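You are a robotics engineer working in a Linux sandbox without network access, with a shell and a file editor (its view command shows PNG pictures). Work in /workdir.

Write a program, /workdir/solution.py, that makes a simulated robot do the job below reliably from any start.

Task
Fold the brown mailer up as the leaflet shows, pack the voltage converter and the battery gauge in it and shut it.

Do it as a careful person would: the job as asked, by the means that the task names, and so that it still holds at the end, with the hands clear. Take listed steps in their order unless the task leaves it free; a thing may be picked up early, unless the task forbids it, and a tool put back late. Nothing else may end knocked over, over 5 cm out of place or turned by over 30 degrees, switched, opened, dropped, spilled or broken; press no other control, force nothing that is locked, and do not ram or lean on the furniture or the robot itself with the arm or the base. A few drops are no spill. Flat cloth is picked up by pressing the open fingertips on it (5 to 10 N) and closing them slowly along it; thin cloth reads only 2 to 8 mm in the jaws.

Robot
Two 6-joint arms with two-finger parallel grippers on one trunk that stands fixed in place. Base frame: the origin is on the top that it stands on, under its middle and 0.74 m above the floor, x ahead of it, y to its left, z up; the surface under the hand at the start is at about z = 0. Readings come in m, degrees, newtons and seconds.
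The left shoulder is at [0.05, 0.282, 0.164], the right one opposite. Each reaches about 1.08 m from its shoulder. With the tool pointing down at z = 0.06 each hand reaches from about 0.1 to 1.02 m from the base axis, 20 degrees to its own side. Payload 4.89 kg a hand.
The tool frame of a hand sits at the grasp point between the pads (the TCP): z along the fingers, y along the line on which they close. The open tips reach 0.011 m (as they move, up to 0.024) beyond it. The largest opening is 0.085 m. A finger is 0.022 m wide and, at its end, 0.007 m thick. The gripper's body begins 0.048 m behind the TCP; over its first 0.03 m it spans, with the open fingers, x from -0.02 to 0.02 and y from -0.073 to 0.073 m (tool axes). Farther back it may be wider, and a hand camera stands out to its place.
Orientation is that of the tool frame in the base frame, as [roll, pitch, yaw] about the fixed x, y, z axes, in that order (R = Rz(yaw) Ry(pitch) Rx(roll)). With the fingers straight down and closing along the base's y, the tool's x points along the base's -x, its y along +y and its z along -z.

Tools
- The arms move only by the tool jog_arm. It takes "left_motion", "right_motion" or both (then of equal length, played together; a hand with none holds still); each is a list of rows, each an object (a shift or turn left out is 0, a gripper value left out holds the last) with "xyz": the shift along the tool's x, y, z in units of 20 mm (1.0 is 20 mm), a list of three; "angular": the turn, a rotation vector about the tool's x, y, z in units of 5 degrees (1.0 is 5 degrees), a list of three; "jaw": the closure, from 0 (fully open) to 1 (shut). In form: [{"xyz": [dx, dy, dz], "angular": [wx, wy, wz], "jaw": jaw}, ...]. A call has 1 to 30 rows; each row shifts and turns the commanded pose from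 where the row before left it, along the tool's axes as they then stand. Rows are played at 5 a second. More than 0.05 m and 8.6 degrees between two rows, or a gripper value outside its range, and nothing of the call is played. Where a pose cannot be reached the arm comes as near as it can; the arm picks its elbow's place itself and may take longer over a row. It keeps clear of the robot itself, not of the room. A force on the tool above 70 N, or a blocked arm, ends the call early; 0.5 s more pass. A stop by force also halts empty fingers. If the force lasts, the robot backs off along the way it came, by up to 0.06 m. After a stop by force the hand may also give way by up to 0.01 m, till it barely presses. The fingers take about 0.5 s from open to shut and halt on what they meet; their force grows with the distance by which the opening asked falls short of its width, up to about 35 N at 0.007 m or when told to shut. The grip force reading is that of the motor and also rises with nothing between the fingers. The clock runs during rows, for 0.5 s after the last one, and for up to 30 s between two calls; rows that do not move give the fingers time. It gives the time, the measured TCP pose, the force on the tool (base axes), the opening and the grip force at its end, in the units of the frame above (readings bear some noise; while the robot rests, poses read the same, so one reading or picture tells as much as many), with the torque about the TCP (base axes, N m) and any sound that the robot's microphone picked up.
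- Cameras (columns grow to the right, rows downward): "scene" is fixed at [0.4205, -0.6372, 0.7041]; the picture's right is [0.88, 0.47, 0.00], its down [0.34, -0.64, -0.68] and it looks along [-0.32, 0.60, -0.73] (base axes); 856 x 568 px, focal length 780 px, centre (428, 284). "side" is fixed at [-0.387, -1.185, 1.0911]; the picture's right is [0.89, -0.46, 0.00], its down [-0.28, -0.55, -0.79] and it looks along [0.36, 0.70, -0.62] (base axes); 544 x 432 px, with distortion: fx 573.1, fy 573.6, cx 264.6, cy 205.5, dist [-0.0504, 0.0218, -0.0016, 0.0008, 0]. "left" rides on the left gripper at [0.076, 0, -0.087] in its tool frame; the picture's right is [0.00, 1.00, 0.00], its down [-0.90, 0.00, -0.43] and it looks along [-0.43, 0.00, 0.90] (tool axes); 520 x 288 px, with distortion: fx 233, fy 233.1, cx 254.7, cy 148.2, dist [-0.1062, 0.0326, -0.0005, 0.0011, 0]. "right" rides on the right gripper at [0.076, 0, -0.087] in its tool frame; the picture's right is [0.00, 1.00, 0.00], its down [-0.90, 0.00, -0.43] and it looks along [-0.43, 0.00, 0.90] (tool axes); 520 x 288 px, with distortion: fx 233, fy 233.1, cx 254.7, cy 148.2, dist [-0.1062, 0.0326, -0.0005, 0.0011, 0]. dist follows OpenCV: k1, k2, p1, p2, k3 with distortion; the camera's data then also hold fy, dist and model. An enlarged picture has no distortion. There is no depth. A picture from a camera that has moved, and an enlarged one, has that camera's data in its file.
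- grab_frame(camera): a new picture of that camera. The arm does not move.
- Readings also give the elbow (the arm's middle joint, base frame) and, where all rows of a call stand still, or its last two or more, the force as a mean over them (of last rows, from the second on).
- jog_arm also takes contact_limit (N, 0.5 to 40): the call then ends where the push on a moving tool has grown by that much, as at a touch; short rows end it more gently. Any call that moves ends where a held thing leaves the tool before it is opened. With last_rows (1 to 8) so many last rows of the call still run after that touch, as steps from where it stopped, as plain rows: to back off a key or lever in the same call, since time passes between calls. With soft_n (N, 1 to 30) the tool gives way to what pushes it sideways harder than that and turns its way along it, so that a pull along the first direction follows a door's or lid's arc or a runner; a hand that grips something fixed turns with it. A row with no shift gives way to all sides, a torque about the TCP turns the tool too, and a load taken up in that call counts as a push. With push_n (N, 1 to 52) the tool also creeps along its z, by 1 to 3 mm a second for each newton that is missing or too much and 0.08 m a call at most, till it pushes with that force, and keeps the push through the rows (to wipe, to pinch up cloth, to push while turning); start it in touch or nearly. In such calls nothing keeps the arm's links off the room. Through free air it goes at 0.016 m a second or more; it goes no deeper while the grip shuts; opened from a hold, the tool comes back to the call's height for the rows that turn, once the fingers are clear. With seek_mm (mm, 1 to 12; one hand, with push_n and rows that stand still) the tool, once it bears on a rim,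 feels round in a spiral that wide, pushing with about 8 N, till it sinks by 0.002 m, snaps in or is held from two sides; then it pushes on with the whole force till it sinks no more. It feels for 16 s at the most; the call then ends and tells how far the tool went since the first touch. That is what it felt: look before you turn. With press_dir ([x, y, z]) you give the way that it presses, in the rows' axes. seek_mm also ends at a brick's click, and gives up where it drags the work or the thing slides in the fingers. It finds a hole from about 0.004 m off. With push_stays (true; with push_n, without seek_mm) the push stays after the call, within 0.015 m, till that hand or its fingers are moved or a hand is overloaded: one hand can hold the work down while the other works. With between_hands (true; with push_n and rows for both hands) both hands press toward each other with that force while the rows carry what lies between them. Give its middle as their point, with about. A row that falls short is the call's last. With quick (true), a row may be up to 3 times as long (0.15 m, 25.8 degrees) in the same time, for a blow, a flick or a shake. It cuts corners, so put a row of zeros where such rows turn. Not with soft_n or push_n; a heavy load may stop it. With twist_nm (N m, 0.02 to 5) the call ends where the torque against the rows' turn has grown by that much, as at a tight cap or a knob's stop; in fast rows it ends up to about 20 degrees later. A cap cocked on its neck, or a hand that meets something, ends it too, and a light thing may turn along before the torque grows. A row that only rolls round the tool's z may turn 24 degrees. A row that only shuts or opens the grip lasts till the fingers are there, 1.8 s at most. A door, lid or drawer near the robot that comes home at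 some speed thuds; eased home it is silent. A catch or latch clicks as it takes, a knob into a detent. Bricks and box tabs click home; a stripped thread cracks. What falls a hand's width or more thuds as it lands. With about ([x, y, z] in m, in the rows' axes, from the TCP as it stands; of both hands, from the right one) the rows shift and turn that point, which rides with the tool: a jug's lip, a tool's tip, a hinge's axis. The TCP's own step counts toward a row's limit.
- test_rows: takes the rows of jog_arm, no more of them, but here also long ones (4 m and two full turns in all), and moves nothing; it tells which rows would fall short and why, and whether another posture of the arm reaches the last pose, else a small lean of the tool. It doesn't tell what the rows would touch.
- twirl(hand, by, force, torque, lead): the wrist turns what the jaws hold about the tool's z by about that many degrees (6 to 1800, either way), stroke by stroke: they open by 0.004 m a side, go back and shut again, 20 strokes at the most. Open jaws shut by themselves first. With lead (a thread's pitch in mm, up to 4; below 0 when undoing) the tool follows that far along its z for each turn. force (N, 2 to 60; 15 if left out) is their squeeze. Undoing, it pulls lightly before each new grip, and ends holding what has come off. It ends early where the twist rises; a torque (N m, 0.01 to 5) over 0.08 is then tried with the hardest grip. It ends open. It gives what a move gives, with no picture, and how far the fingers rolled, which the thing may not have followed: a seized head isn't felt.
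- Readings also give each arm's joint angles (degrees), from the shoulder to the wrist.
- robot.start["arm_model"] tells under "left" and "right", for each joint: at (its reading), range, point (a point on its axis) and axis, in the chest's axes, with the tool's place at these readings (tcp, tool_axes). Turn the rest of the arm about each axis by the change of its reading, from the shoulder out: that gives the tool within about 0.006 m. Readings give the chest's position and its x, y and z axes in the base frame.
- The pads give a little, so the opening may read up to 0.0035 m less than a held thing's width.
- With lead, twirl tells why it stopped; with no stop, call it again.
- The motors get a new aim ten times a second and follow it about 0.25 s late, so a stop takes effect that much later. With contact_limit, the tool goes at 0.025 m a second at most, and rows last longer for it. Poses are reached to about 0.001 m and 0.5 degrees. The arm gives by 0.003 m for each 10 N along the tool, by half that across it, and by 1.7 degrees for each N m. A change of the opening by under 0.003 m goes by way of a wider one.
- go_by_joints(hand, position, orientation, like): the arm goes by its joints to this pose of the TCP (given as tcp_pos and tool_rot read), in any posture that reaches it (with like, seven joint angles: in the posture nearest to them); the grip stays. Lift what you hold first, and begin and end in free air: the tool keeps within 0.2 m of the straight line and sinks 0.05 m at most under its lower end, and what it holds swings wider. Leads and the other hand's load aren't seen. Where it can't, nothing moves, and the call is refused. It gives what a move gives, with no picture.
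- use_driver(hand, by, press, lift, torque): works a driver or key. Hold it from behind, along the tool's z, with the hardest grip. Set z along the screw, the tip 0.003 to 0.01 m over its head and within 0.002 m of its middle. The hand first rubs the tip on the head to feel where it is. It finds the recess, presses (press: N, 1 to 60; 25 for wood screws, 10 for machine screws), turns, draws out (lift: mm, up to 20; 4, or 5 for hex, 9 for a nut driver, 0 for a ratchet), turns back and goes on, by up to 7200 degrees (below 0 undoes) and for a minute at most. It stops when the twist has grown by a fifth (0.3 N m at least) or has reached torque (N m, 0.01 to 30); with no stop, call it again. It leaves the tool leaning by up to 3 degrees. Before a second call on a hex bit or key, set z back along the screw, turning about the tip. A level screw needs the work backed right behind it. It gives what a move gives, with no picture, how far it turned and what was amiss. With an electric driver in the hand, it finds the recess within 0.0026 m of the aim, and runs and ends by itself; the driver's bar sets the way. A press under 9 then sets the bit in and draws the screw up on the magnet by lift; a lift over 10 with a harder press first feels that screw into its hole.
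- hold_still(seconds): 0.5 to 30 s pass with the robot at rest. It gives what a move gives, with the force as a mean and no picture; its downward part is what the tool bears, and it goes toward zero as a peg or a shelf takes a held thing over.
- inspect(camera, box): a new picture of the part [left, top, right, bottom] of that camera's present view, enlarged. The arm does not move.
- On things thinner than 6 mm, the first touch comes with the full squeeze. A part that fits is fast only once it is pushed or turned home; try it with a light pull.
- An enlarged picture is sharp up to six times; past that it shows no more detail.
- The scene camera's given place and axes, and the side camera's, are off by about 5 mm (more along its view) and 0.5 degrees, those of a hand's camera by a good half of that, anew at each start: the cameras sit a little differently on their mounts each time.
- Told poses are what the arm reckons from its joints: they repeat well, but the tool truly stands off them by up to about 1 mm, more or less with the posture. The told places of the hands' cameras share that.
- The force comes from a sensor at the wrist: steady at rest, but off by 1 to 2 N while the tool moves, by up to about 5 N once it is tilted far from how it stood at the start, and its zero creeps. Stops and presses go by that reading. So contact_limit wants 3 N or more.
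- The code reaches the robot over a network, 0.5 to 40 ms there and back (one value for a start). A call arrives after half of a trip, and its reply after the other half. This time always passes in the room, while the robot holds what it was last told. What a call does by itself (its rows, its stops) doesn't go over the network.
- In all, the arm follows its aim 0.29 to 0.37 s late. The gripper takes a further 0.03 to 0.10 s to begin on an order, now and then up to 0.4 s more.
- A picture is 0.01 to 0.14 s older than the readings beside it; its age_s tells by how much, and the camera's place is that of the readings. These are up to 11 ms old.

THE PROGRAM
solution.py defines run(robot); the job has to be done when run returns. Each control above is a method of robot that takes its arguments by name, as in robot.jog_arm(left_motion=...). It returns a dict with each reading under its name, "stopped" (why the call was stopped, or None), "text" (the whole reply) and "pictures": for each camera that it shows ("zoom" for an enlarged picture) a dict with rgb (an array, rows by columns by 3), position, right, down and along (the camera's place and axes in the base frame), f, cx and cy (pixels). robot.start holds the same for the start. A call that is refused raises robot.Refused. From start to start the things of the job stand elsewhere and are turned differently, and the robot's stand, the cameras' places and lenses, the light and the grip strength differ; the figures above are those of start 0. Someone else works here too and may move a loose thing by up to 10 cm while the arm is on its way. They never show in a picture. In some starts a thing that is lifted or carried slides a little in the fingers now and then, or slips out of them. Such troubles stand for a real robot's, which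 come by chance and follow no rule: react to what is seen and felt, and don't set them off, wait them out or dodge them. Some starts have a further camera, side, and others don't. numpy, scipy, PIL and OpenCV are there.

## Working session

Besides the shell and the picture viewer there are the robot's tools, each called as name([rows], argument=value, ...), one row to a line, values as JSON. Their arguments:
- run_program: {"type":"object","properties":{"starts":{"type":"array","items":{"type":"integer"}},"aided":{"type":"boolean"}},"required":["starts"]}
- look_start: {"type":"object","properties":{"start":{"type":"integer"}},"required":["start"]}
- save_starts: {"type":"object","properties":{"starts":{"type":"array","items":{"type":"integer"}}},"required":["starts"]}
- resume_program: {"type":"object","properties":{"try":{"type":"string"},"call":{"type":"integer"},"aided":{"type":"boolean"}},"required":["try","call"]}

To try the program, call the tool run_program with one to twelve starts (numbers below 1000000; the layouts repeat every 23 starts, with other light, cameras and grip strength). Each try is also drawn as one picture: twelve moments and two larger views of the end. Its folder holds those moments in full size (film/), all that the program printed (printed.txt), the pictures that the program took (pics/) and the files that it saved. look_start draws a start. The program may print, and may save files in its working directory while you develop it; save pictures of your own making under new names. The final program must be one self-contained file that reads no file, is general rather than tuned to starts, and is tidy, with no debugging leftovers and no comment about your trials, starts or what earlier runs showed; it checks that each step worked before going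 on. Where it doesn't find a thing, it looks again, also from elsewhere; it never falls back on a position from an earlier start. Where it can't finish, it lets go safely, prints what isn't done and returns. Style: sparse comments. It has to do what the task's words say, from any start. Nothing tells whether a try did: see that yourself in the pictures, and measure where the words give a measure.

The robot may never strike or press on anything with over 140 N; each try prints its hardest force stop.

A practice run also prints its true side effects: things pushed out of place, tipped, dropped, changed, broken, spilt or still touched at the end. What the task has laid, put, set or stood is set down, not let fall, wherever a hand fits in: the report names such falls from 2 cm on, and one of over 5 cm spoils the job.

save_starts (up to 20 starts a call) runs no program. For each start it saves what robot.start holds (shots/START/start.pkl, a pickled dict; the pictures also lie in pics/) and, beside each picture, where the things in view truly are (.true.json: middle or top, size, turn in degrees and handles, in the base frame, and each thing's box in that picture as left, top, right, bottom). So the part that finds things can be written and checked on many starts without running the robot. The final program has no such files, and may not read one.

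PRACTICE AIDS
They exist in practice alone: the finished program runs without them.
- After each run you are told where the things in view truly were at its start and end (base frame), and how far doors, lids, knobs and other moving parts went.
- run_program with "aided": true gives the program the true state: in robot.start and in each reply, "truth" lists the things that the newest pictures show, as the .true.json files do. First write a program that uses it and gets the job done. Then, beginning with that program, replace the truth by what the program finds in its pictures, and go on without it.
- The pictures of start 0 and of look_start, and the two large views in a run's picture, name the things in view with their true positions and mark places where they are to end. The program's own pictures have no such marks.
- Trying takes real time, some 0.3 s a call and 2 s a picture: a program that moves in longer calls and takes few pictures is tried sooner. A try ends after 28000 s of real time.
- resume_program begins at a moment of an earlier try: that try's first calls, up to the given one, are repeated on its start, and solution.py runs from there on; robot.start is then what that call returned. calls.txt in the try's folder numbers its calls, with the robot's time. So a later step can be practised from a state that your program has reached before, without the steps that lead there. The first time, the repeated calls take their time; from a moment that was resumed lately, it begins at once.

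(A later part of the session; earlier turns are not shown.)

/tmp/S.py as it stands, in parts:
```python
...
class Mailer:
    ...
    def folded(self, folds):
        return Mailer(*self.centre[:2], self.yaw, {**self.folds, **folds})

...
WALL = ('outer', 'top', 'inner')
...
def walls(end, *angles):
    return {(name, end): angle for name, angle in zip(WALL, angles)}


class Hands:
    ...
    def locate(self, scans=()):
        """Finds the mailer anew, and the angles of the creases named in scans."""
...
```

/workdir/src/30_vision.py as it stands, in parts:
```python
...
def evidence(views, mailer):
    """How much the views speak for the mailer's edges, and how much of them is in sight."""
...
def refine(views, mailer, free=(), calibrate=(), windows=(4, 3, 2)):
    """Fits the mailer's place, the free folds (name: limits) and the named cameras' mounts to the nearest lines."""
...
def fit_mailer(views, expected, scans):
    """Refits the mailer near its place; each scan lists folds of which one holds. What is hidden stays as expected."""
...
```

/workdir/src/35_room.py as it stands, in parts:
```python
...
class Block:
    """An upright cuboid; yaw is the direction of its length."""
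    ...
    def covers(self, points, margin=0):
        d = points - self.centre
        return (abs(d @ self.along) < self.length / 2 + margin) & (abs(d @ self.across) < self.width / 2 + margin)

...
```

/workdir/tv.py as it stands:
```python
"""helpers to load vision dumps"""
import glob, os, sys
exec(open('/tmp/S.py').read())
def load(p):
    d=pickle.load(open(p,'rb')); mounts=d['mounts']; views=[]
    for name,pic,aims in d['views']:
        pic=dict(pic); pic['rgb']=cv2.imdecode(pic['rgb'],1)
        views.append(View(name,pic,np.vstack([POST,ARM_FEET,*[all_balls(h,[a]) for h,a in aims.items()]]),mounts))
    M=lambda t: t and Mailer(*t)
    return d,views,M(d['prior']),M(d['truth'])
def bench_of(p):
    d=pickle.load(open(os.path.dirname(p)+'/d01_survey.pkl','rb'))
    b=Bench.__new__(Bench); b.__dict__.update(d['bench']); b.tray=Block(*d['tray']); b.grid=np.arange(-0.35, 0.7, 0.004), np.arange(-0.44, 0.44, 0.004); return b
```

```bash
cd /workdir; export OMP_NUM_THREADS=1; awk '$1>=194 && $1<=256' runs/069_start81/trace.txt | cut -c1-230; ls runs/069_start81/*.pkl | tr '\n' ' ' | cut -c1-900
```

```text
194 663 j L=25  | l [40.4, -95.3, 96.1] o29.9 F[-0.4, -0.2, 0.4] | box 0.222 -0.16 0.002 150.0 0 front=64 be+=-29 be-=-29 back=91
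196 668 j L=10 contact_l=12  | l [39.9, -73.9, 44.8] o29.9 F[-1.0, -0.0, 1.5] | box 0.222 -0.16 0.002 150.0 0 front=64 be+=-29 be-=-29 back=91
197 669 j L=2  | l [40.2, -72.5, 45.4] o2.9 F[-0.9, 0.5, 3.6] | box 0.223 -0.159 0.002 150.0 0 front=66 be+=-29 be-=-29 back=90
198 670 j L=3  | l [40.8, -53.6, 49.9] o2.9 F[-2.1, -0.5, 5.1] | box 0.223 -0.159 0.002 150.0 0 front=89 be+=-29 be-=-29 back=89
199 675 j R=21  | l [40.6, -52.7, 49.8] o2.9 F[-0.4, -1.3, 2.3] | r [-152.5, 101.2, 19.3] o85.3 F[-0.4, 1.3, 0.5] | box 0.223 -0.158 0.002 150.0 0 front=89 be+=-29 be-=-29 back=88
200 676 j R=1  | l [40.6, -52.7, 49.8] o2.9 F[-2.4, -0.5, 2.9] | r [-152.8, 100.2, 20.5] o85.3 F[-0.2, 0.9, 1.1] | box 0.223 -0.158 0.002 150.0 0 front=89 be+=-29 be-=-29 back=88
201 681 j R=24  | l [26.6, -52.8, 48.6] o3.2 F[0.9, -0.2, 1.0] | r [-116.7, 25.5, 39.5] o85.3 F[-3.9, 1.2, 0.7] | box 0.21 -0.151 0.007 149.0 3 front=87 o-=-2 o+=2 be+=-29 be-=136 back=86 w-=37
202 686 h seconds=4  | l [26.6, -52.8, 48.6] o3.2 F[1.1, -0.4, 0.8] | r [-116.7, 25.5, 39.5] o85.3 F[-3.1, 1.1, 0.6] | box 0.21 -0.151 0.007 149.0 3 front=87 o-=-2 o+=2 be+=-29 be-=136 back=86 w-=37
203 688 j R=9  | l [26.3, -52.8, 48.6] o2.9 F[-0.1, -1.2, 0.4] | r [-174.6, 18.6, 37.8] o85.3 F[-1.0, 0.8, 0.7] | box 0.211 -0.151 0.007 150.0 3 front=87 i-=-2 t-=-2 o-=-2 o+=3 be+=-29 be-=78 back=86 w-=37
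204 691 j R=9  | l [26.3, -52.8, 48.6] o2.9 F[0.2, -1.1, 1.3] | r [-146.6, -85.1, 55.1] o0.0 F[-0.4, 0.0, 0.8] | box 0.211 -0.151 0.007 150.0 3 front=87 o+=3 be+=-29 be-=78 back=86 w-=37
205 696 j R=20  | l [26.3, -52.8, 48.6] o2.9 F[-0.7, -1.1, 0.9] | r [-78.7, -25.1, 54.3] o0.0 F[-1.4, 1.7, 0.8] | box 0.211 -0.151 0.007 150.0 3 front=87 o+=3 be+=-29 be-=78 back=86 w-=37
206 700 h seconds=4  | l [26.4, -52.9, 48.6] o2.9 F[-0.5, -0.7, 1.2] | r [-78.7, -25.1, 54.2] o0.0 F[-1.6, 1.4, 0.5] | box 0.211 -0.151 0.007 150.0 3 front=87 o+=3 be+=-29 be-=78 back=86 w-=37
207 703 j R=9  | l [26.4, -52.9, 48.6] o2.9 F[-0.6, -0.8, 1.0] | r [-144.1, -18.6, 64.9] o0.0 F[0.2, 0.4, 0.3] | box 0.211 -0.151 0.007 150.0 3 front=87 o+=3 be+=-29 be-=78 back=86 w-=37
208 710 j R=30  | l [26.4, -52.9, 48.6] o2.9 F[-0.0, -0.9, 1.2] | r [-91.9, 38.0, 298.9] o45.4 F[-0.6, -0.5, 0.1] | box 0.211 -0.151 0.007 150.0 3 front=87 o+=3 be+=-29 be-=78 back=86 w-=37
209 715 j R=19  | l [26.2, -52.9, 48.6] o2.9 F[-0.2, -1.2, 1.5] | r [-58.0, 74.9, 244.4] o76.3 F[0.2, 0.0, 0.8] | box 0.211 -0.151 0.007 150.0 3 front=87 o+=3 be+=-29 be-=78 back=86 w-=37
210 716 j R=1  | l [26.3, -52.8, 48.6] o2.9 F[-0.3, -1.0, 0.9] | r [-59.2, 74.2, 246.3] o76.3 F[0.2, -0.3, -0.1] | box 0.211 -0.151 0.007 150.0 3 front=87 o+=3 be+=-29 be-=78 back=86 w-=37
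211 718 j R=8 contact_l=12  | l [26.3, -52.8, 48.6] o2.9 F[-0.6, -0.9, 1.1] | r [-58.3, 70.6, 200.5] o76.3 F[0.5, 0.2, 0.3] | box 0.211 -0.151 0.007 150.0 3 front=87 o+=3 be+=-29 be-=78 back=86 w-=37
212 720 j R=2  | l [26.3, -52.8, 48.6] o2.9 F[-0.6, -1.0, 0.6] | r [-58.4, 70.5, 200.7] o3.2 F[0.6, 0.3, 0.0] | box 0.211 -0.151 0.007 150.0 3 front=88 o+=2 be+=-29 be-=78 back=85 w-=37
213 721 j R=1  | l [27.3, -52.4, 48.5] o2.9 F[-0.6, -1.3, 0.9] | r [-59.2, 60.5, 201.5] o3.2 F[0.2, 0.7, 1.0] | box 0.211 -0.151 0.007 149.0 3 front=88 o+=2 be+=-29 be-=78 back=88 w-=37
214 722 j R=2  | l [26.4, -52.9, 48.6] o2.9 F[-0.2, -1.5, 0.9] | r [-58.2, 61.6, 201.4] o29.9 F[-0.2, 0.3, 0.5] | box 0.211 -0.151 0.007 150.0 3 front=88 o+=3 be+=-29 be-=78 back=88 w-=37
215 723 j R=3  | l [26.4, -52.9, 48.6] o2.9 F[-0.2, -1.2, 0.6] | r [-81.1, 64.0, 251.3] o29.9 F[-0.1, -0.5, 0.2] | box 0.211 -0.151 0.007 150.0 3 front=88 o+=3 be+=-29 be-=78 back=88 w-=37
216 731 j R=30  | l [26.4, -52.9, 48.6] o2.9 F[-0.6, -1.2, 1.1] | r [-94.7, -0.2, 244.2] o69.8 F[-0.1, 0.8, 0.0] | box 0.211 -0.151 0.007 150.0 3 front=88 o+=3 be+=-29 be-=78 back=88 w-=37
217 734 j R=13  | l [26.4, -52.9, 48.6] o2.9 F[-0.9, -1.2, 1.1] | r [-100.6, -24.5, 240.8] o85.3 F[-0.7, 1.0, 0.4] | box 0.211 -0.151 0.007 150.0 3 front=88 o+=3 be+=-29 be-=78 back=88 w-=37
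219 739 j R=12  | l [26.3, -52.8, 48.6] o2.9 F[0.0, -0.8, 0.8] | r [-262.7, -7.0, 34.5] o0.0 F[-0.5, 0.1, 0.8] | box 0.211 -0.151 0.007 150.0 3 front=87 o+=3 be+=-29 be-=78 back=88 w-=37
220 741 j L=5  | l [31.9, -53.8, 58.3] o2.9 F[-0.8, -1.5, 4.1] | r [-267.9, -7.7, 34.5] o0.0 F[-0.8, -0.1, 0.9] | box 0.206 -0.149 0.022 150.0 9 front=89 o+=3 t+=5 be+=-29 be-=78 back=88 w-=37
221 742 j R=3  | l [31.9, -53.8, 58.2] o2.9 F[-1.4, -1.0, 3.4] | r [-230.9, -9.3, 41.2] o0.0 F[-0.9, 0.6, 0.5] | box 0.206 -0.149 0.022 150.0 9 front=89 o+=3 t+=5 be+=-29 be-=78 back=88 w-=37
222 744 j L=7  | l [24.0, -52.9, 49.1] o2.9 F[-0.4, -0.9, 1.5] | r [-227.2, -8.8, 41.2] o0.0 F[-0.8, 1.0, 0.2] | box 0.209 -0.15 0.006 150.0 2 front=88 o-=2 be+=-29 be-=78 back=88 w-=37
223 751 j R=30  | l [23.9, -52.8, 49.0] o2.9 F[-0.9, -0.6, 0.2] | r [-132.7, -11.2, 130.0] o0.0 F[-1.4, 0.0, 0.6] | box 0.209 -0.15 0.006 150.0 2 front=88 o-=2 be+=-29 be-=78 back=88 w-=37
224 756 j R=24  | l [23.9, -52.8, 49.0] o2.9 F[-1.1, -0.3, 0.5] | r [-101.6, -11.6, 57.8] o11.2 F[-1.0, 0.5, 0.0] | box 0.209 -0.15 0.006 150.0 2 front=88 o-=2 be+=-29 be-=78 back=88 w-=37
225 758 j R=3  | l [23.9, -52.8, 49.0] o2.9 F[-0.9, -0.4, 0.7] | r [-101.7, -11.5, 57.7] o6.5 F[-0.4, 0.5, 0.4] | box 0.209 -0.15 0.006 150.0 2 front=88 o-=2 be+=-28 be-=78 back=88 w-=37
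226 759 j R=2  | l [23.9, -52.8, 49.0] o2.9 F[-0.7, -0.3, 0.7] | r [-101.9, -11.3, 54.6] o6.5 F[-0.8, 1.0, -0.3] | box 0.209 -0.15 0.006 150.0 2 front=88 o-=2 be+=-28 be-=78 back=88 w-=37
227 760 j R=2  | l [23.9, -52.8, 49.0] o2.9 F[-0.5, -0.7, 0.8] | r [-102.1, -11.5, 51.3] o6.5 F[-0.8, 0.7, 0.8] | box 0.209 -0.15 0.006 150.0 2 front=88 o-=2 be+=-28 be-=78 back=88 w-=37
228 761 j R=2  | l [23.9, -52.8, 49.0] o2.9 F[-0.5, -0.5, 0.8] | r [-102.0, -11.7, 48.8] o6.5 F[-0.6, 1.2, 0.5] | box 0.209 -0.15 0.006 150.0 2 front=88 o-=2 be+=-28 be-=78 back=88 w-=37
229 762 j R=2  | l [23.9, -52.8, 49.0] o2.9 F[-1.2, -0.3, 1.3] | r [-102.0, -11.7, 45.8] o6.5 F[-0.1, 1.0, 0.6] | box 0.209 -0.15 0.006 150.0 2 front=88 o-=2 be+=-28 be-=78 back=88 w-=37
230 763 j R=2  | l [23.9, -52.8, 49.0] o2.9 F[-1.1, -0.3, 1.2] | r [-102.0, -11.5, 42.5] o6.5 F[-0.5, 1.0, 0.7] | box 0.209 -0.15 0.006 150.0 2 front=88 o-=2 be+=-28 be-=78 back=88 w-=37
231 764 j R=2  | l [23.9, -52.8, 49.0] o2.9 F[-1.0, -0.8, 1.2] | r [-101.8, -11.5, 39.6] o6.5 F[-0.3, 0.7, 0.6] | box 0.209 -0.15 0.006 150.0 2 front=88 o-=2 be+=-28 be-=78 back=88 w-=37
232 765 j R=2  | l [23.9, -52.8, 49.0] o2.9 F[-0.7, -0.5, 0.6] | r [-101.7, -11.3, 36.5] o6.5 F[-0.5, 0.4, 0.7] | box 0.209 -0.15 0.006 150.0 2 front=88 o-=2 be+=-28 be-=78 back=88 w-=37
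233 766 j R=2  | l [23.9, -52.8, 49.0] o2.9 F[-0.7, -1.0, 0.9] | r [-101.5, -11.5, 33.4] o6.5 F[-0.9, 0.5, 0.1] | box 0.209 -0.15 0.006 150.0 2 front=88 o-=2 be+=-28 be-=78 back=88 w-=37
234 767 j R=1  | l [23.9, -52.8, 49.0] o2.9 F[-0.5, -0.7, 0.7] | r [-101.6, -11.6, 33.4] o6.5 F[-0.8, 0.4, 0.4] | box 0.209 -0.15 0.006 150.0 2 front=88 o-=2 be+=-28 be-=78 back=88 w-=37
235 768 j R=2  | l [23.9, -52.8, 49.0] o2.9 F[-0.7, -1.2, 0.5] | r [-101.5, -11.5, 33.4] o30.2 F[-0.9, 0.4, 0.2] | box 0.209 -0.15 0.006 150.0 2 front=88 o-=2 be+=-28 be-=78 back=88 w-=37
236 770 j R=6  | l [23.9, -52.8, 49.0] o2.9 F[-1.2, -0.8, 0.5] | r [-101.8, -11.2, 58.0] o10.4 F[-1.0, 0.3, 0.3] | box 0.209 -0.15 0.006 150.0 2 front=88 o-=2 be+=-28 be-=78 back=88 w-=37
237 772 j R=3  | l [23.9, -52.8, 49.0] o2.9 F[-0.9, -1.1, 0.3] | r [-101.8, -11.2, 58.0] o4.7 F[-1.0, 0.3, 0.2] | box 0.209 -0.15 0.006 150.0 2 front=88 o-=2 be+=-28 be-=78 back=88 w-=37
238 773 j R=2  | l [23.9, -52.8, 49.0] o2.9 F[-1.0, -1.0, 0.5] | r [-101.9, -11.1, 54.9] o4.7 F[-1.1, 0.7, -0.3] | box 0.209 -0.15 0.006 150.0 2 front=88 o-=2 be+=-28 be-=78 back=88 w-=37
239 774 j R=2  | l [23.9, -52.8, 49.0] o2.9 F[-1.3, -1.1, 0.6] | r [-101.9, -11.3, 51.5] o4.7 F[-0.9, 0.2, 0.0] | box 0.209 -0.15 0.006 150.0 2 front=88 o-=2 be+=-28 be-=78 back=88 w-=37
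240 775 j R=2  | l [23.9, -52.8, 49.0] o2.9 F[-1.5, -1.1, 0.9] | r [-101.8, -11.2, 48.7] o4.7 F[-0.7, 0.4, 0.2] | box 0.209 -0.15 0.006 150.0 2 front=88 o-=2 be+=-28 be-=78 back=88 w-=37
241 776 j R=2  | l [23.9, -52.8, 49.0] o2.9 F[-1.5, -1.1, 0.8] | r [-102.0, -11.4, 45.4] o4.7 F[-1.1, 0.5, 0.4] | box 0.209 -0.15 0.006 150.0 2 front=88 o-=2 be+=-28 be-=78 back=88 w-=37
242 777 j R=2  | l [23.9, -52.8, 49.0] o2.9 F[-1.2, -1.1, 1.1] | r [-101.9, -11.3, 42.1] o4.7 F[-0.9, 0.3, 0.3] | box 0.209 -0.15 0.006 150.0 2 front=88 o-=2 be+=-28 be-=78 back=88 w-=37
243 778 j R=2  | l [23.9, -52.8, 49.0] o2.9 F[-1.3, -1.0, 0.6] | r [-101.7, -10.5, 39.0] o4.7 F[-0.5, -0.2, 0.2] | box 0.209 -0.15 0.006 150.0 2 front=88 o-=2 be+=-28 be-=78 back=88 w-=37
244 779 j R=2  | l [23.9, -52.8, 49.0] o2.9 F[-1.2, -1.1, 0.4] | r [-101.8, -11.2, 36.7] o4.7 F[-0.9, 0.1, 0.7] | box 0.209 -0.15 0.006 150.0 2 front=88 o-=2 be+=-28 be-=78 back=88 w-=37
245 780 j R=2  | l [23.9, -52.8, 49.0] o2.9 F[-1.4, -0.5, 0.5] | r [-101.6, -11.1, 33.5] o4.7 F[-1.1, 0.3, 0.7] | box 0.209 -0.15 0.006 150.0 2 front=88 o-=2 be+=-28 be-=78 back=88 w-=37
246 781 j R=1  | l [23.9, -52.8, 49.0] o2.9 F[-1.0, -1.0, 0.4] | r [-101.7, -11.1, 33.5] o4.7 F[-1.1, 0.4, 0.9] | box 0.209 -0.15 0.006 150.0 2 front=88 o-=2 be+=-28 be-=78 back=88 w-=37
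247 782 j R=2  | l [23.9, -52.8, 49.0] o2.9 F[-1.3, -1.3, 0.3] | r [-101.6, -11.1, 33.5] o29.9 F[-1.1, 0.4, 0.5] | box 0.209 -0.15 0.006 150.0 2 front=88 o-=2 be+=-28 be-=78 back=88 w-=37
248 784 j R=3  | l [23.9, -52.8, 49.0] o2.9 F[-1.0, -0.9, 0.8] | r [-101.8, -19.4, 92.8] o29.9 F[-0.8, 0.4, 0.4] | box 0.209 -0.15 0.006 150.0 2 front=88 o-=2 be+=-28 be-=78 back=88 w-=36
249 785 j L=2  | l [24.3, -53.7, 49.0] o29.9 F[-0.6, -0.3, 0.7] | r [-101.4, -20.4, 92.6] o29.9 F[-0.9, 0.5, 0.1] | box 0.209 -0.151 0.002 150.0 0 front=80 be+=-28 be-=78 back=88 w-=36
250 786 j L=3  | l [38.9, -55.0, 101.8] o29.9 F[-0.3, -1.5, 0.5] | r [-101.4, -20.4, 92.6] o29.9 F[-0.7, 0.4, 0.5] | box 0.209 -0.151 0.002 150.0 0 front=80 be+=-28 be-=78 back=88 w-=36
251 787 j R=3  | l [39.0, -55.0, 101.5] o29.9 F[-0.7, -1.2, 0.3] | r [-100.9, -28.4, 146.8] o29.9 F[0.1, 0.3, 0.0] | box 0.209 -0.151 0.002 150.0 0 front=80 be+=-28 be-=78 back=88 w-=36
252 793 j L=26  | r [-100.9, -28.4, 146.6] o29.9 F[-0.5, 0.5, -0.3] | box 0.209 -0.151 0.002 150.0 0 front=80 be+=-28 be-=78 back=88 w-=36
253 798 j R=21  | box 0.209 -0.151 0.002 150.0 0 front=80 be+=-28 be-=78 back=88 w-=36
254 799 j R=1  | box 0.209 -0.151 0.002 150.0 0 front=80 be+=-28 be-=78 back=88 w-=36
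255 805 j L=24  | l [91.7, -43.9, 278.9] o83.2 F[-1.2, -2.1, 0.8] | box 0.209 -0.151 0.002 150.0 0 front=80 be+=-28 be-=78 back=88 w-=36
runs/069_start81/d01_survey.pkl runs/069_start81/d02_confirm.pkl runs/069_start81/d03_locate.pkl runs/069_start81/d04_confirm.pkl runs/069_start81/d05_locate.pkl runs/069_start81/d06_confirm.pkl runs/069_start81/d07_locate.pkl runs/069_start81/d08_confirm.pkl runs/069_start81/d09_locate.pkl runs/069_start81/d10_confirm.pkl runs/069_start81/d11_locate.pkl runs/069_start81/d12_confirm.pkl runs/069_start81/d13_locate.pkl runs/069_start81/d14_confirm.pkl runs/069_start81/d15_locate.pkl runs/069_start81/d16_confirm.pkl runs/069_start81/d17_locate.pkl runs/069_start81/d18_confirm.pkl runs/069_start81/d19_locate.pkl runs/069_start81/d20_confirm.pkl runs/069_start81/d21_locate.pkl runs/069_start81/d22_confirm.pkl runs/069_start81/d23_locate.pkl runs/069_start81/d24_confirm.pkl runs/069_start81/d25_locate.pkl runs/069_start81/d26_confirm.pkl runs/069_start81/d27_locate.pkl runs/069_start81/d28_co
```

```bash
cd /workdir; export OMP_NUM_THREADS=1; grep -h -A6 "plan .*\[[0-9]*, [0-9]*, [23], [0-9]*, [0-9]*, [0-9]*\]" runs/06[5-9]_start*/log.txt | grep -v stop | cut -c1-170 | head -40; grep -n "^def evidence" -A28 src/30_vision.py; cat > /tmp/w.py <<'E'
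exec(open('tv.py').read())
import glob
for p in sorted(glob.glob('runs/069_start81/*locate.pkl')):
    d,views,prior,truth=load(p)
    if d.get('scans') and any(('outer',-1) in s[0] for s in d['scans']) and prior.folds['top',-1]>20:
        m=fit_mailer(views,prior,d['scans'])
        f=m.folded(walls(-1,0,0,0))
        print(p[-14:],[round(m.folds[n,-1]) for n in WALL],np.round(evidence(views,m),1),np.round(evidence(views,f),1),np.round(evidence(views,truth),1),np.round(evidence(views,refine(views,f,windows=(3,2))),1),flush=True)
E
python3 /tmp/w.py
```

```text
[193] t=654   plan right -1 room 8 [0, 0, 2, 0, 2, 0] cpu 32
rolling the ends: the wall's tab did not click home
[261] t=824   seen err -2.8 -0.4 -0.5  moved -16 -0 -1 agree 0.25 | true front=80 o-=0 t-=-0 i-=0 fe-=0 be-=78 w-=36 | est o+=7 t-=36 i-=66 be-=84 w-=0
[261] t=824 rolling the ends
[261] t=824   slide left [ 0.2417 -0.1021] 94.51778215109948
[276] t=879   seen err 0.7 -1.3 0.2  moved -4 -0 1 agree 0.29 | true o+=0 t-=-0 i-=0 be-=78 w-=36 | est o+=7 t-=36 i-=66 be-=84 w-=0
[276] t=879   plan right -1 room 1 [0, 3, 2, 4, 0] cpu 11
145:def evidence(views, mailer):
146-    """How much the views speak for the mailer's edges, and how much of them is in sight."""
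147-    edges, total, count = edges_of(mailer), 0, 0
148-    for view in views:
149-        _, pixels, _, bins, share = sighted(view, mailer, *edges)
150-        total, count = total + share @ (view.sample(view.lines, pixels, bins) - CHANCE), count + share.sum()
151-    return total, count
152-
153-
154-def rough_places(views, mailer, reach, yaws, keep=6, step=0.003):
155-    """The likeliest places within reach, judged by the edges on the table and at the height of the rim."""
156-    span = int(np.ceil(0.3 / step))
157-    xs, ys = [c + step * np.arange(-int(r / step) - span, int(r / step) + span + 1) for c, r in zip(mailer.centre, reach)]
158-    points, tangents = edges_of(mailer)
159-    seen = np.any([in_sight(view, mailer, points) for view in views], 0) if any(mailer.folds.values()) else np.ones(len(points), bool)
160-    layers = []
161-    for z in (CARD, 0.06):
162-        level = seen & (abs(points[:, 2] - z) < 0.005) & (abs(tangents[:, 2]) < 0.3)
163-        if level.any():
164-            flat = [view.flattened(view.grey, plane(xs, ys, z)) for view in views]
165-            votes = sum((squash(line_strength(grey, 1.1), free) - CHANCE) * free for grey, free in flat)
166-            votes /= np.sqrt(np.maximum(1, sum(free for _, free in flat)))
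167-            layers.append((points[level] - mailer.centre, tangents[level], votes.astype('f4')))
168-    found, size = [], (len(xs) - 2 * span, len(ys) - 2 * span)
169-    for yaw in yaws:
170-        score, R = np.zeros(size, 'f4'), turn(Z, yaw)
171-        for offsets, directions, votes in layers:
172-            cells, directions = np.rint(offsets @ R.T / step).astype(int) + span, directions @ R.T
173-            bins = np.rint(np.arctan2(directions[:, 1], -directions[:, 0]) / np.pi * BINS).astype(int) % BINS
d17_locate.pkl [0, 36, 66] [189.1 746.4] [193.5 726. ] [204.4 696.8] [199.  720.4]
d21_locate.pkl [8, 44, 65] [226.3 765. ] [227.9 739.6] [223.6 698.2] [227.8 739.9]
d25_locate.pkl [1, 56, 64] [226.7 765. ] [231.8 749.5] [220.7 704.4] [231.7 749.5]
d27_locate.pkl [0, 64, 58] [234.5 693.1] [239.2 679.4] [247.7 689.4] [239.1 679.1]
d31_locate.pkl [0, 0, 0] [218.7 741.9] [218.7 741.9] [232.1 730.1] [218.7 741.9]
```

```bash
cd /workdir; awk '/t=9[0-9][0-9]|t=1[012][0-9][0-9]/' runs/069_start63/log.txt | cut -c1-170; grep -v "^\[" runs/069_start63/printed.txt | tail -12 | cut -c1-400; awk '$1>=340 && $1<=364' runs/069_start63/trace.txt | cut -c1-190; grep -B6 -A2 "click" runs/069_start72/trace.txt | cut -c1-170 | head -12; python3 -c "
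import pickle;d=pickle.load(open('runs/069_start63/d01_survey.pkl','rb'));print(d['tray'])"
```

```text
[291] t=906   seen err -0.6 -0.1 -0.2  moved -0 0 0 agree 0.44 | true  | est 
[291] t=906   plan left -1 room 12 [4, 0, 1, 0, 0, 6] cpu 20
[346] t=1054   seen err -0.8 -0.2 -0.0  moved -1 -0 -0 agree 0.44 | true  | est 
[346] t=1054 packing
[346] t=1054   plan left 0 room 7 [0] cpu 0
[354] t=1080   confirm: truly off 14.2 -34.1 21.0
[378] t=1149   seen err -0.6 -0.5 0.2  moved 14 -34 21 agree 0.42 | true  | est 
[378] t=1149 packing
[404] t=1208   stock [[0.26, 0.3], [0.122, 0.214]] []
[404] t=1208   slide left [ 0.2744 -0.0823] 214.21264625794888
[420] t=1257   seen err -0.5 0.2 0.5  moved -0 0 0 agree 0.44 | true  | est 
[420] t=1257   plan left 0 room 7 [0] cpu 11
DONE
340 1038 j L=1  | l [-109.7, -42.3, 279.0] o85.1 F[-0.3, 0.5, 1.5] | box 0.279 -0.086 0.002 -140.0 0 fe-=89 front=89 i+=94 t+=85 fe+=89 o+=90 be+=89 back=87 o-=90 t-=86 i-=94 be-=89
342 1043 j L=20  | box 0.279 -0.086 0.002 -140.0 0 fe-=89 front=89 i+=94 t+=85 fe+=89 o+=90 be+=89 back=87 o-=90 t-=86 i-=94 be-=89
343 1044 j L=1  | box 0.279 -0.086 0.002 -140.0 0 fe-=89 front=89 i+=94 t+=85 fe+=89 o+=90 be+=89 back=87 o-=90 t-=86 i-=94 be-=89
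344 1049 j R=20  | r [70.9, -83.4, 279.6] o85.1 F[-0.0, 0.4, -0.9] | box 0.279 -0.086 0.002 -140.0 0 fe-=89 front=89 i+=94 t+=85 fe+=89 o+=90 be+=89 back=87 o-=90 t-=86 i-=94 be-=89
346 1054 j R=20  | box 0.279 -0.086 0.002 -140.0 0 fe-=89 front=89 i+=94 t+=85 fe+=89 o+=90 be+=89 back=87 o-=90 t-=86 i-=94 be-=89
347 1062 j L=21  | l [-68.2, -326.0, 89.1] o64.0 F[1.2, -0.2, -0.1] | box 0.279 -0.086 0.002 -140.0 0 fe-=89 front=89 i+=94 t+=85 fe+=89 o+=90 be+=89 back=87 o-=90 t-=86 i-=94 be-=89
349 1065 j L=8 contact_l=10  | l [-67.8, -326.1, 52.5] o64.0 F[1.2, -0.6, -0.4] | box 0.279 -0.086 0.002 -140.0 0 fe-=89 front=89 i+=94 t+=85 fe+=89 o+=90 be+=89 back=87 o-=90 t-=86 i-=94 be
350 1068 j L=11 contact_l=5  | l [-67.8, -326.1, 30.2] o64.0 F[1.6, -0.6, -0.4] | box 0.279 -0.086 0.002 -140.0 0 fe-=89 front=89 i+=94 t+=85 fe+=89 o+=90 be+=89 back=87 o-=90 t-=86 i-=94 be
351 1074 j L=2  | l [-67.7, -326.0, 30.6] o42.9 F[1.5, -0.4, -0.4] | box 0.279 -0.086 0.002 -140.0 0 fe-=89 front=89 i+=94 t+=85 fe+=89 o+=90 be+=89 back=87 o-=90 t-=86 i-=94 be-=89
352 1075 j L=3  | l [-67.8, -327.2, 89.6] o43.5 F[2.9, -0.5, -2.7] | box 0.279 -0.086 0.002 -140.0 0 fe-=89 front=89 i+=94 t+=85 fe+=89 o+=90 be+=89 back=87 o-=90 t-=86 i-=94 be-=89
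353 1080 j L=19  | l [37.5, -29.6, 110.3] o42.9 F[-0.1, 0.6, -0.6] | box 0.304 -0.113 0.002 -161.0 0 fe-=89 front=89 i+=94 t+=85 fe+=89 o+=90 be+=89 back=87 o-=90 t-=86 i-=94 be-=89
355 1084 j L=1  | l [37.7, -29.6, 140.6] o42.9 F[-0.2, 0.8, -1.0] | box 0.304 -0.113 0.002 -161.0 0 fe-=89 front=89 i+=94 t+=85 fe+=89 o+=90 be+=89 back=87 o-=90 t-=86 i-=94 be-=89
356 1088 j L=19  | l [68.1, -362.6, 91.4] o40.3 F[1.1, 0.4, -0.3] | box 0.304 -0.113 0.002 -161.0 0 fe-=89 front=89 i+=94 t+=85 fe+=89 o+=90 be+=89 back=87 o-=90 t-=86 i-=94 be-=89
357 1092 j L=23 contact_l=4 STOP | l [67.8, -362.7, 41.6] o40.3 F[1.4, 0.8, -0.1] | box 0.304 -0.113 0.002 -161.0 0 fe-=89 front=89 i+=94 t+=85 fe+=89 o+=90 be+=89 back=87 o-=90 t-=86 i-=94 
358 1094 j L=2  | l [67.8, -362.8, 41.5] o49.3 F[1.3, 0.3, -0.4] | box 0.304 -0.113 0.002 -161.0 0 fe-=89 front=89 i+=94 t+=85 fe+=89 o+=90 be+=89 back=87 o-=90 t-=86 i-=94 be-=89
359 1095 j L=4  | l [68.4, -363.2, 110.5] o49.3 F[1.4, 0.0, -1.1] | box 0.304 -0.113 0.002 -161.0 0 fe-=89 front=89 i+=94 t+=85 fe+=89 o+=90 be+=89 back=87 o-=90 t-=86 i-=94 be-=89
360 1101 j L=20  | box 0.304 -0.113 0.002 -161.0 0 fe-=89 front=89 i+=94 t+=85 fe+=89 o+=90 be+=89 back=87 o-=90 t-=86 i-=94 be-=89
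361 1105 j L=20  | l [-71.1, -113.5, 280.4] o83.2 F[-0.3, 0.6, 0.9] | box 0.304 -0.113 0.002 -161.0 0 fe-=89 front=89 i+=94 t+=85 fe+=89 o+=90 be+=89 back=87 o-=90 t-=86 i-=94 be-=89
362 1106 j L=1  | l [-72.8, -113.2, 278.2] o83.2 F[0.1, 0.6, 1.6] | box 0.304 -0.113 0.002 -161.0 0 fe-=89 front=89 i+=94 t+=85 fe+=89 o+=90 be+=89 back=87 o-=90 t-=86 i-=94 be-=89
364 1111 j L=20  | box 0.304 -0.113 0.002 -161.0 0 fe-=89 front=89 i+=94 t+=85 fe+=89 o+=90 be+=89 back=87 o-=90 t-=86 i-=94 be-=89
(array([0.06784616, 0.24576917, 0.        ]), 146.30992889404297, np.float64(0.18959805297851579), np.float64(0.12802634429931653))
```

View /workdir/runs/069_start63/film.png

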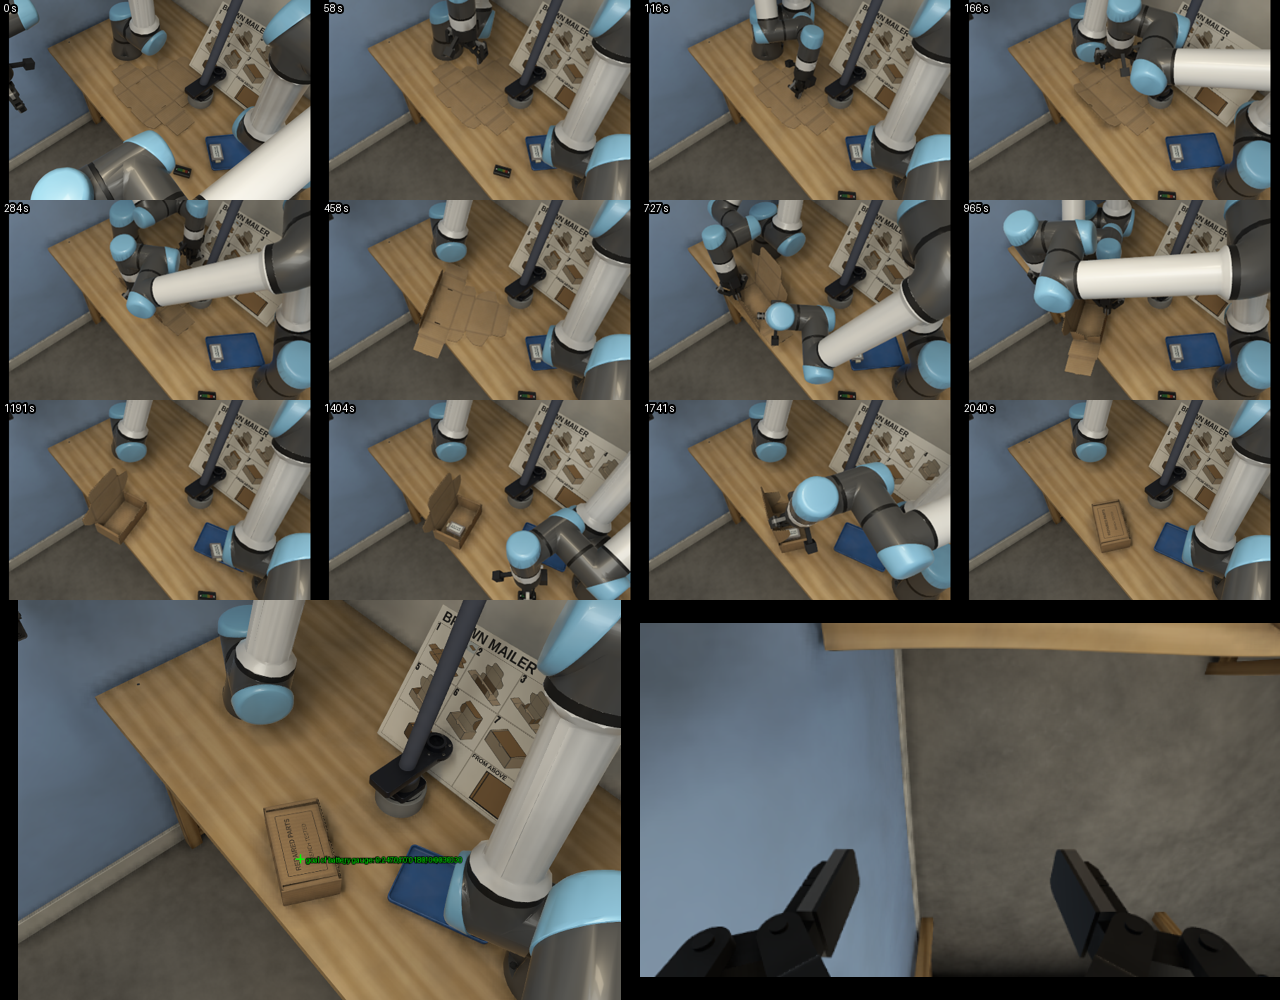

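```bash
cd /workdir; grep -n "SIZES" src/*.py | head -3; grep -n "class Block" -A26 src/*.py; grep -n "def balls" -A16 src/35_room.py | tail -22; ls shots | head -30 | tr '\n' ' '; cat shots/17/pics/*scene*.true.json 2>/dev/null | head -c 1800 || ls shots/17; grep -h " o[34][0-9]\.[0-9] " runs/069_start*/trace.txt | grep "j [LR]=2 " | grep -o " o\(3[3-9]\|4[0-9]\)\.[0-9] " | sort | uniq -c | tr '\n' ' '
```

```text
src/35_room.py:5:SIZES = (0.064, 0.04), (0.058, 0.032)  # of the converter and the gauge
src/50_job.py:93:        self.things = {thing.size: thing for score, thing in self.bench.find_things(views, self.mailer, SIZES) if score > STANDS_OUT}
src/50_job.py:516:            for score, thing in self.bench.find_things(views, self.mailer, SIZES):
src/35_room.py:26:class Block:
src/35_room.py-27-    """An upright cuboid; yaw is the direction of its length."""
src/35_room.py-28-
src/35_room.py-29-    def __init__(self, centre, yaw, length, width):
src/35_room.py-30-        self.centre, self.yaw, self.length, self.width = vec(*centre[:2], 0), yaw, length, width
src/35_room.py-31-        self.size, (self.along, self.across) = (length, width), turn(Z, yaw)[:, :2].T
src/35_room.py-32-
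src/35_room.py-33-    def covers(self, points, margin=0):
src/35_room.py-34-        d = points - self.centre
src/35_room.py-35-        return (abs(d @ self.along) < self.length / 2 + margin) & (abs(d @ self.across) < self.width / 2 + margin)
src/35_room.py-36-
src/35_room.py-37-    def balls(self, radius, z, step=0.01, hollow=False):
src/35_room.py-38-        a, b = [np.linspace(radius - size / 2, size / 2 - radius, int(size / step) + 1) for size in (self.length, self.width)]
src/35_room.py-39-        cells = [(i, j) for i in a for j in b if not hollow or i in a[[0, -1]] or j in b[[0, -1]]]
src/35_room.py-40-        return np.array([(*(self.centre + i * self.along + j * self.across + z * Z), radius) for i, j in cells])
src/35_room.py-41-
src/35_room.py-42-    def load(self, pose):
src/35_room.py-43-        """The block's balls in the frame of the hand that grips it."""
src/35_room.py-44-        balls = self.balls(0.009, 0.01)
src/35_room.py-45-        return np.column_stack([(balls[:, :3] - pose[0]) @ pose[1], balls[:, 3]])
src/35_room.py-46-
src/35_room.py-47-
src/35_room.py-48-def blocks_in(mask, xs, ys):
src/35_room.py-49-    """The rectangles round the patches of a mask."""
src/35_room.py-50-    step = xs[1] - xs[0]
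src/35_room.py-51-    for contour in cv2.findContours(mask.astype(np.uint8), cv2.RETR_EXTERNAL, cv2.CHAIN_APPROX_NONE)[0]:
src/35_room.py-52-        (i, j), (a, b), angle = cv2.minAreaRect(contour[..., ::-1].copy())
39-        cells = [(i, j) for i in a for j in b if not hollow or i in a[[0, -1]] or j in b[[0, -1]]]
40-        return np.array([(*(self.centre + i * self.along + j * self.across + z * Z), radius) for i, j in cells])
41-
42-    def load(self, pose):
43-        """The block's balls in the frame of the hand that grips it."""
44-        balls = self.balls(0.009, 0.01)
45-        return np.column_stack([(balls[:, :3] - pose[0]) @ pose[1], balls[:, 3]])
46-
47-
48-def blocks_in(mask, xs, ys):
49-    """The rectangles round the patches of a mask."""
50-    step = xs[1] - xs[0]
51-    for contour in cv2.findContours(mask.astype(np.uint8), cv2.RETR_EXTERNAL, cv2.CHAIN_APPROX_NONE)[0]:
52-        (i, j), (a, b), angle = cv2.minAreaRect(contour[..., ::-1].copy())
53-        yield Block((xs[0] + i * step, ys[0] + j * step), angle + 90 * (b > a), (max(a, b) + 0.5) * step, (min(a, b) + 0.5) * step)
--
156:    def balls(self):
157-        x, y, yaw = self.leaflet
158-        face = [(0.013 + 0.141 * t, a, 0.265 * t - 0.007, 0.017) for a in np.linspace(-0.2, 0.2, 25) for t in np.linspace(0.04, 0.98, 19)]
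159-        balls = np.array(face + [(0.056, a, 0, 0.06) for a in np.linspace(-0.156, 0.156, 21)])
160-        leaflet = np.column_stack([balls[:, :3] @ turn(Z, yaw).T + vec(x, y, 0), balls[:, 3]])
161-        return np.vstack([leaflet, self.tray.balls(0.006, 0.006, hollow=True) if self.tray else NOTHING])
0 1 10 11 12 13 14 15 16 17 18 19 2 20 21 22 3 4 5 6 7 8 9 {"time_s": 0.0, "things": [{"name": "brown mailer", "centre": [0.144, -0.143, 0.002], "size": [0.176, 0.103, 0.003], "yaw": 92.0, "tilt": 0, "foot_top_z": [0.0, 0.003], "box": [451, 264, 540, 329]}, {"name": "voltage converter", "centre": [0.128, 0.215, 0.012], "size": [0.068, 0.04, 0.016], "yaw": 54.0, "tilt": 0, "foot_top_z": [0.004, 0.021], "box": [560, 415, 605, 464]}, {"name": "brown mailer inside", "top": [0.14, -0.143, 0.003], "size": [0.132, 0.076], "yaw": 92.0}, {"name": "battery gauge", "centre": [0.265, 0.185, 0.009], "size": [0.058, 0.032, 0.017], "yaw": -56.0, "tilt": 0, "foot_top_z": [0.0, 0.017], "box": [447, 420, 496, 463]}]}      1  o33.5        1  o39.9        9  o40.0        3  o40.6        6  o40.7        4  o40.8        2  o40.9        1  o41.6        1  o42.5        1  o42.9        1  o48.7        3  o48.8        3  o49.2        6  o49.3  
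```

```bash
cd /workdir; cat > /tmp/g.py <<'E'
exec(open('tv.py').read())
import json
for n in range(23):
    T={}
    for f in glob.glob('shots/%d/pics/*.true.json'%n):
        for t in json.load(open(f))['things']: T[t['name']]=t
    tr=[t for k,t in T.items() if 'tray' in k and 'centre' in t]; c=T.get('voltage converter')
    print(n,c and (c['centre'],c['yaw'],c['foot_top_z']),tr and (tr[0]['centre'],tr[0]['size'],tr[0]['yaw']))
for p in sorted(glob.glob('runs/06[5-9]_start*/d01_survey.pkl')):
    d=pickle.load(open(p,'rb')); n=int(p.split('start')[1].split('/')[0])%23
    T={}
    for f in glob.glob('shots/%d/pics/*.true.json'%n):
        for t in json.load(open(f))['things']: T[t['name']]=t
    c=T.get('voltage converter')
    if not d['tray'] or not c: continue
    tr=Block(*d['tray']); b=Block(c['centre'],c['yaw'],.064,.04); g=[]
    for s in (1,-1):
        k=next(k for k in range(200) if not tr.covers(b.centre+s*(0.02+k*0.001)*b.across)); g.append(k)
    print(p[5:-15],n,g,np.round(tr.size,3))
E
python3 /tmp/g.py; grep -h "j [LR]=2 " runs/069_start*/trace.txt | grep " o4[12]\.[0-9] " | cut -c1-120;  grep -l " o4[12]\.[0-9] " runs/069_start*/trace.txt; grep -n "def find_tray" -A18 src/35_room.py; grep -n "def hand_balls" -B16 -A14 src/10_geometry.py
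```

```text
0 ([0.207, -0.283, 0.012], 102.0, [0.004, 0.021]) []
1 ([0.095, 0.209, 0.012], -68.0, [0.004, 0.021]) []
2 ([0.089, 0.209, 0.012], 3.0, [0.004, 0.021]) []
3 ([0.269, 0.182, 0.011], 172.0, [0.003, 0.02]) []
4 ([0.209, 0.29, 0.008], 167.0, [0.0, 0.017]) []
5 ([0.213, 0.263, 0.012], -37.0, [0.004, 0.021]) ([0.247, 0.237, 0.006], [0.13, 0.19, 0.012], 71.0)
6 ([0.225, -0.22, 0.012], 11.0, [0.004, 0.021]) ([0.192, -0.26, 0.006], [0.13, 0.19, 0.012], -62.0)
7 ([0.005, 0.221, 0.012], 52.0, [0.004, 0.021]) []
8 ([0.069, 0.195, 0.012], 134.0, [0.004, 0.021]) []
9 ([0.036, 0.147, 0.008], -115.0, [0.0, 0.017]) []
10 ([0.018, 0.273, 0.012], 75.0, [0.004, 0.021]) []
11 ([0.028, 0.278, 0.012], 31.0, [0.004, 0.021]) []
12 ([0.242, 0.158, 0.008], 65.0, [0.0, 0.017]) []
13 ([0.013, 0.202, 0.012], -146.0, [0.004, 0.021]) []
14 ([0.043, 0.15, 0.008], 25.0, [0.0, 0.017]) []
15 ([0.024, 0.2, 0.008], -1.0, [0.0, 0.017]) []
16 ([0.01, -0.227, 0.008], 84.0, [0.0, 0.017]) []
17 ([0.128, 0.215, 0.012], 54.0, [0.004, 0.021]) []
18 ([0.237, -0.194, 0.012], -164.0, [0.004, 0.021]) []
19 ([0.021, 0.136, 0.012], -110.0, [0.004, 0.021]) []
20 ([0.283, 0.222, 0.008], 172.0, [0.0, 0.017]) []
21 ([0.03, 0.184, 0.012], 119.0, [0.004, 0.021]) []
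22 ([0.103, 0.265, 0.012], -39.0, [0.004, 0.021]) []
065_start38 15 [0, 0] [0.187 0.13 ]
065_start40 17 [140, 9] [0.188 0.128]
065_start41 18 [74, 27] [0.186 0.129]
065_start42 19 [35, 39] [0.186 0.128]
065_start46 0 [107, 41] [0.187 0.128]
065_start62 16 [0, 0] [0.188 0.128]
066_start43 20 [0, 0] [0.187 0.129]
066_start44 21 [36, 112] [0.186 0.128]
066_start45 22 [28, 82] [0.186 0.13 ]
066_start47 1 [74, 75] [0.186 0.128]
066_start48 2 [78, 20] [0.187 0.131]
066_start49 3 [0, 0] [0.188 0.129]
066_start58 12 [0, 0] [0.186 0.13 ]
066_start85 16 [0, 0] [0.189 0.128]
069_start108 16 [0, 0] [0.188 0.128]
069_start52 6 [27, 69] [0.188 0.128]
069_start54 8 [29, 65] [0.187 0.129]
069_start63 17 [143, 8] [0.19  0.128]
069_start64 18 [74, 28] [0.187 0.129]
069_start67 21 [37, 111] [0.187 0.129]
069_start68 22 [27, 82] [0.187 0.13 ]
069_start71 2 [76, 20] [0.188 0.129]
069_start72 3 [0, 0] [0.188 0.131]
069_start81 12 [0, 0] [0.186 0.13 ]
351 1074 j L=2  | l [-67.7, -326.0, 30.6] o42.9 F[1.5, -0.4, -0.4] | box 0.279 -0.086 0.002 -140.0 0 fe-=89 front=89 i+=
322 996 j L=2  | l [104.0, 206.2, 33.3] o41.6 F[1.5, -0.3, 0.9] | box 0.3 0.13 0.002 83.0 0 i+=95 t+=84 fe+=89 o+=90 fro
595 1717 j L=2  | l [228.1, -346.9, 29.4] o42.5 F[-0.4, -1.7, 0.2] | box 0.223 -0.129 0.002 144.0 0 fe-=89 front=89 i-=9
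runs/069_start52/trace.txt
runs/069_start63/trace.txt
runs/069_start67/trace.txt
runs/069_start68/trace.txt
runs/069_start81/trace.txt
109:    def find_tray(self, views):
110-        xs, ys = np.arange(-0.2, 0.5, 0.002), np.arange(-0.44, 0.44, 0.002)
111-        blue = mosaic(views, [self.tint(view) > 0.95 for view in views], xs, ys, [TRAY_RIM - 0.002]) > 0.5
112-        blue[(xs < self.depth[0]) | (xs > self.depth[1])] = False
113-        blue = cv2.morphologyEx(cv2.morphologyEx(blue.astype(np.uint8), cv2.MORPH_OPEN, disc(3)), cv2.MORPH_CLOSE, disc(25))
114-        trays = [block for block in blocks_in(blue, xs, ys) if (np.allclose(block.size, self.tray.size, atol=0.01) if self.tray else block.width > 0.06)]
115-        self.tray = max(trays, key=lambda block: block.width * block.length, default=self.tray)
116-
117-    def thing_votes(self, views, mailer, xs, ys):
118-        """From above: 1 where something neutral lies, 0 where not, and little where that cannot be told."""
119-        votes = np.nan_to_num(mosaic(views, [self.neutral(view) for view in views], xs, ys, [0.004, THING_HEIGHT], mailer), nan=0.25)
120-        barred = (plane(xs, ys, 0)[..., :2] - self.leaflet[:2]) @ turn(Z, self.leaflet[2])[:2, 0] > -0.01
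121-        barred[(xs < self.depth[0] + 0.005) | (xs > self.depth[1] - 0.005)] = True
122-        for x, y, _, radius in (POST[0], *ARM_FEET):
123-            barred |= np.hypot(xs[:, None] - x, ys - y) < radius + 0.004
124-        return np.where(barred, 0.25, votes).astype('f4')
125-
126-    def find_things(self, views, mailer, sizes, centre=(0.15, 0), reach=(0.3, 0.52), step=0.002):
127-        """For each size the likeliest block within reach of a point, with how well it stands out (up to 1)."""
112-AMPLE = 0.03
113-
114-
115-def hand_shape(jaw):
116-    w, tip = 0.0425 * (1 - jaw), reach_of(jaw)
117-    finger = [(0.005, w + 0.003, tip - 0.007, 0.006), (-0.005, w + 0.003, tip - 0.007, 0.006), (0, w + 0.004, tip - 0.019, 0.011),
118-              (0, w + 0.008, tip - 0.034, 0.013), (0, 0.016 + 0.85 * w, tip - 0.05, 0.015), (0, 0.03 + 0.6 * w, -0.042, 0.017),
119-              (0, 0.045 + 0.24 * w, -0.062, 0.019), (0, 0.02, -0.068, 0.022), (0, 0.025, -0.09, 0.022)]
120-    balls = [(x, s * y, z, r) for x, y, z, r in finger for s in (1, -1)]
121-    balls += [(-0.038, 0, -0.096, 0.02), (-0.038, 0, -0.112, 0.02), (0.082, 0, -0.098, 0.026), (0.05, 0, -0.115, 0.014)]
122-    return balls + [(0, 0, z, 0.04) for z in (-0.125, -0.15, -0.18, -0.21, -0.242, -0.265)]
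123-
124-
125-HAND_SHAPES = np.array([hand_shape(jaw) for jaw in np.linspace(0, 1, 101)])
126-
127-
128:def hand_balls(path, shape=None):
129-    p, R, jaw = map(np.array, zip(*path))
130-    balls = HAND_SHAPES[np.rint(jaw * 100).astype(int)] if shape is None else np.tile(shape, (len(p), 1, 1))
131-    balls[..., :3] = p[:, None] + balls[..., :3] @ R.transpose(0, 2, 1)
132-    return balls
133-
134-
135-def arm_balls(hand, path):
136-    """For each pose the balls of the arm's upper and lower part; and how far the path stays from the arm's limits."""
137-    p, R, _ = map(np.array, zip(*path))
138-    s = SIDE[hand]
139-    shoulder, wrist = np.tile(vec(0.06, 0.42 * s, 0.164), (len(p), 1)), p - 0.242 * R[..., 2]
140-    dx, dy, _ = (wrist - shoulder).T
141-    out = np.hypot(dx, dy)
142-    pan = np.arctan2(dy, dx) + s * np.arcsin(0.134 / np.maximum(out, 0.135))
```

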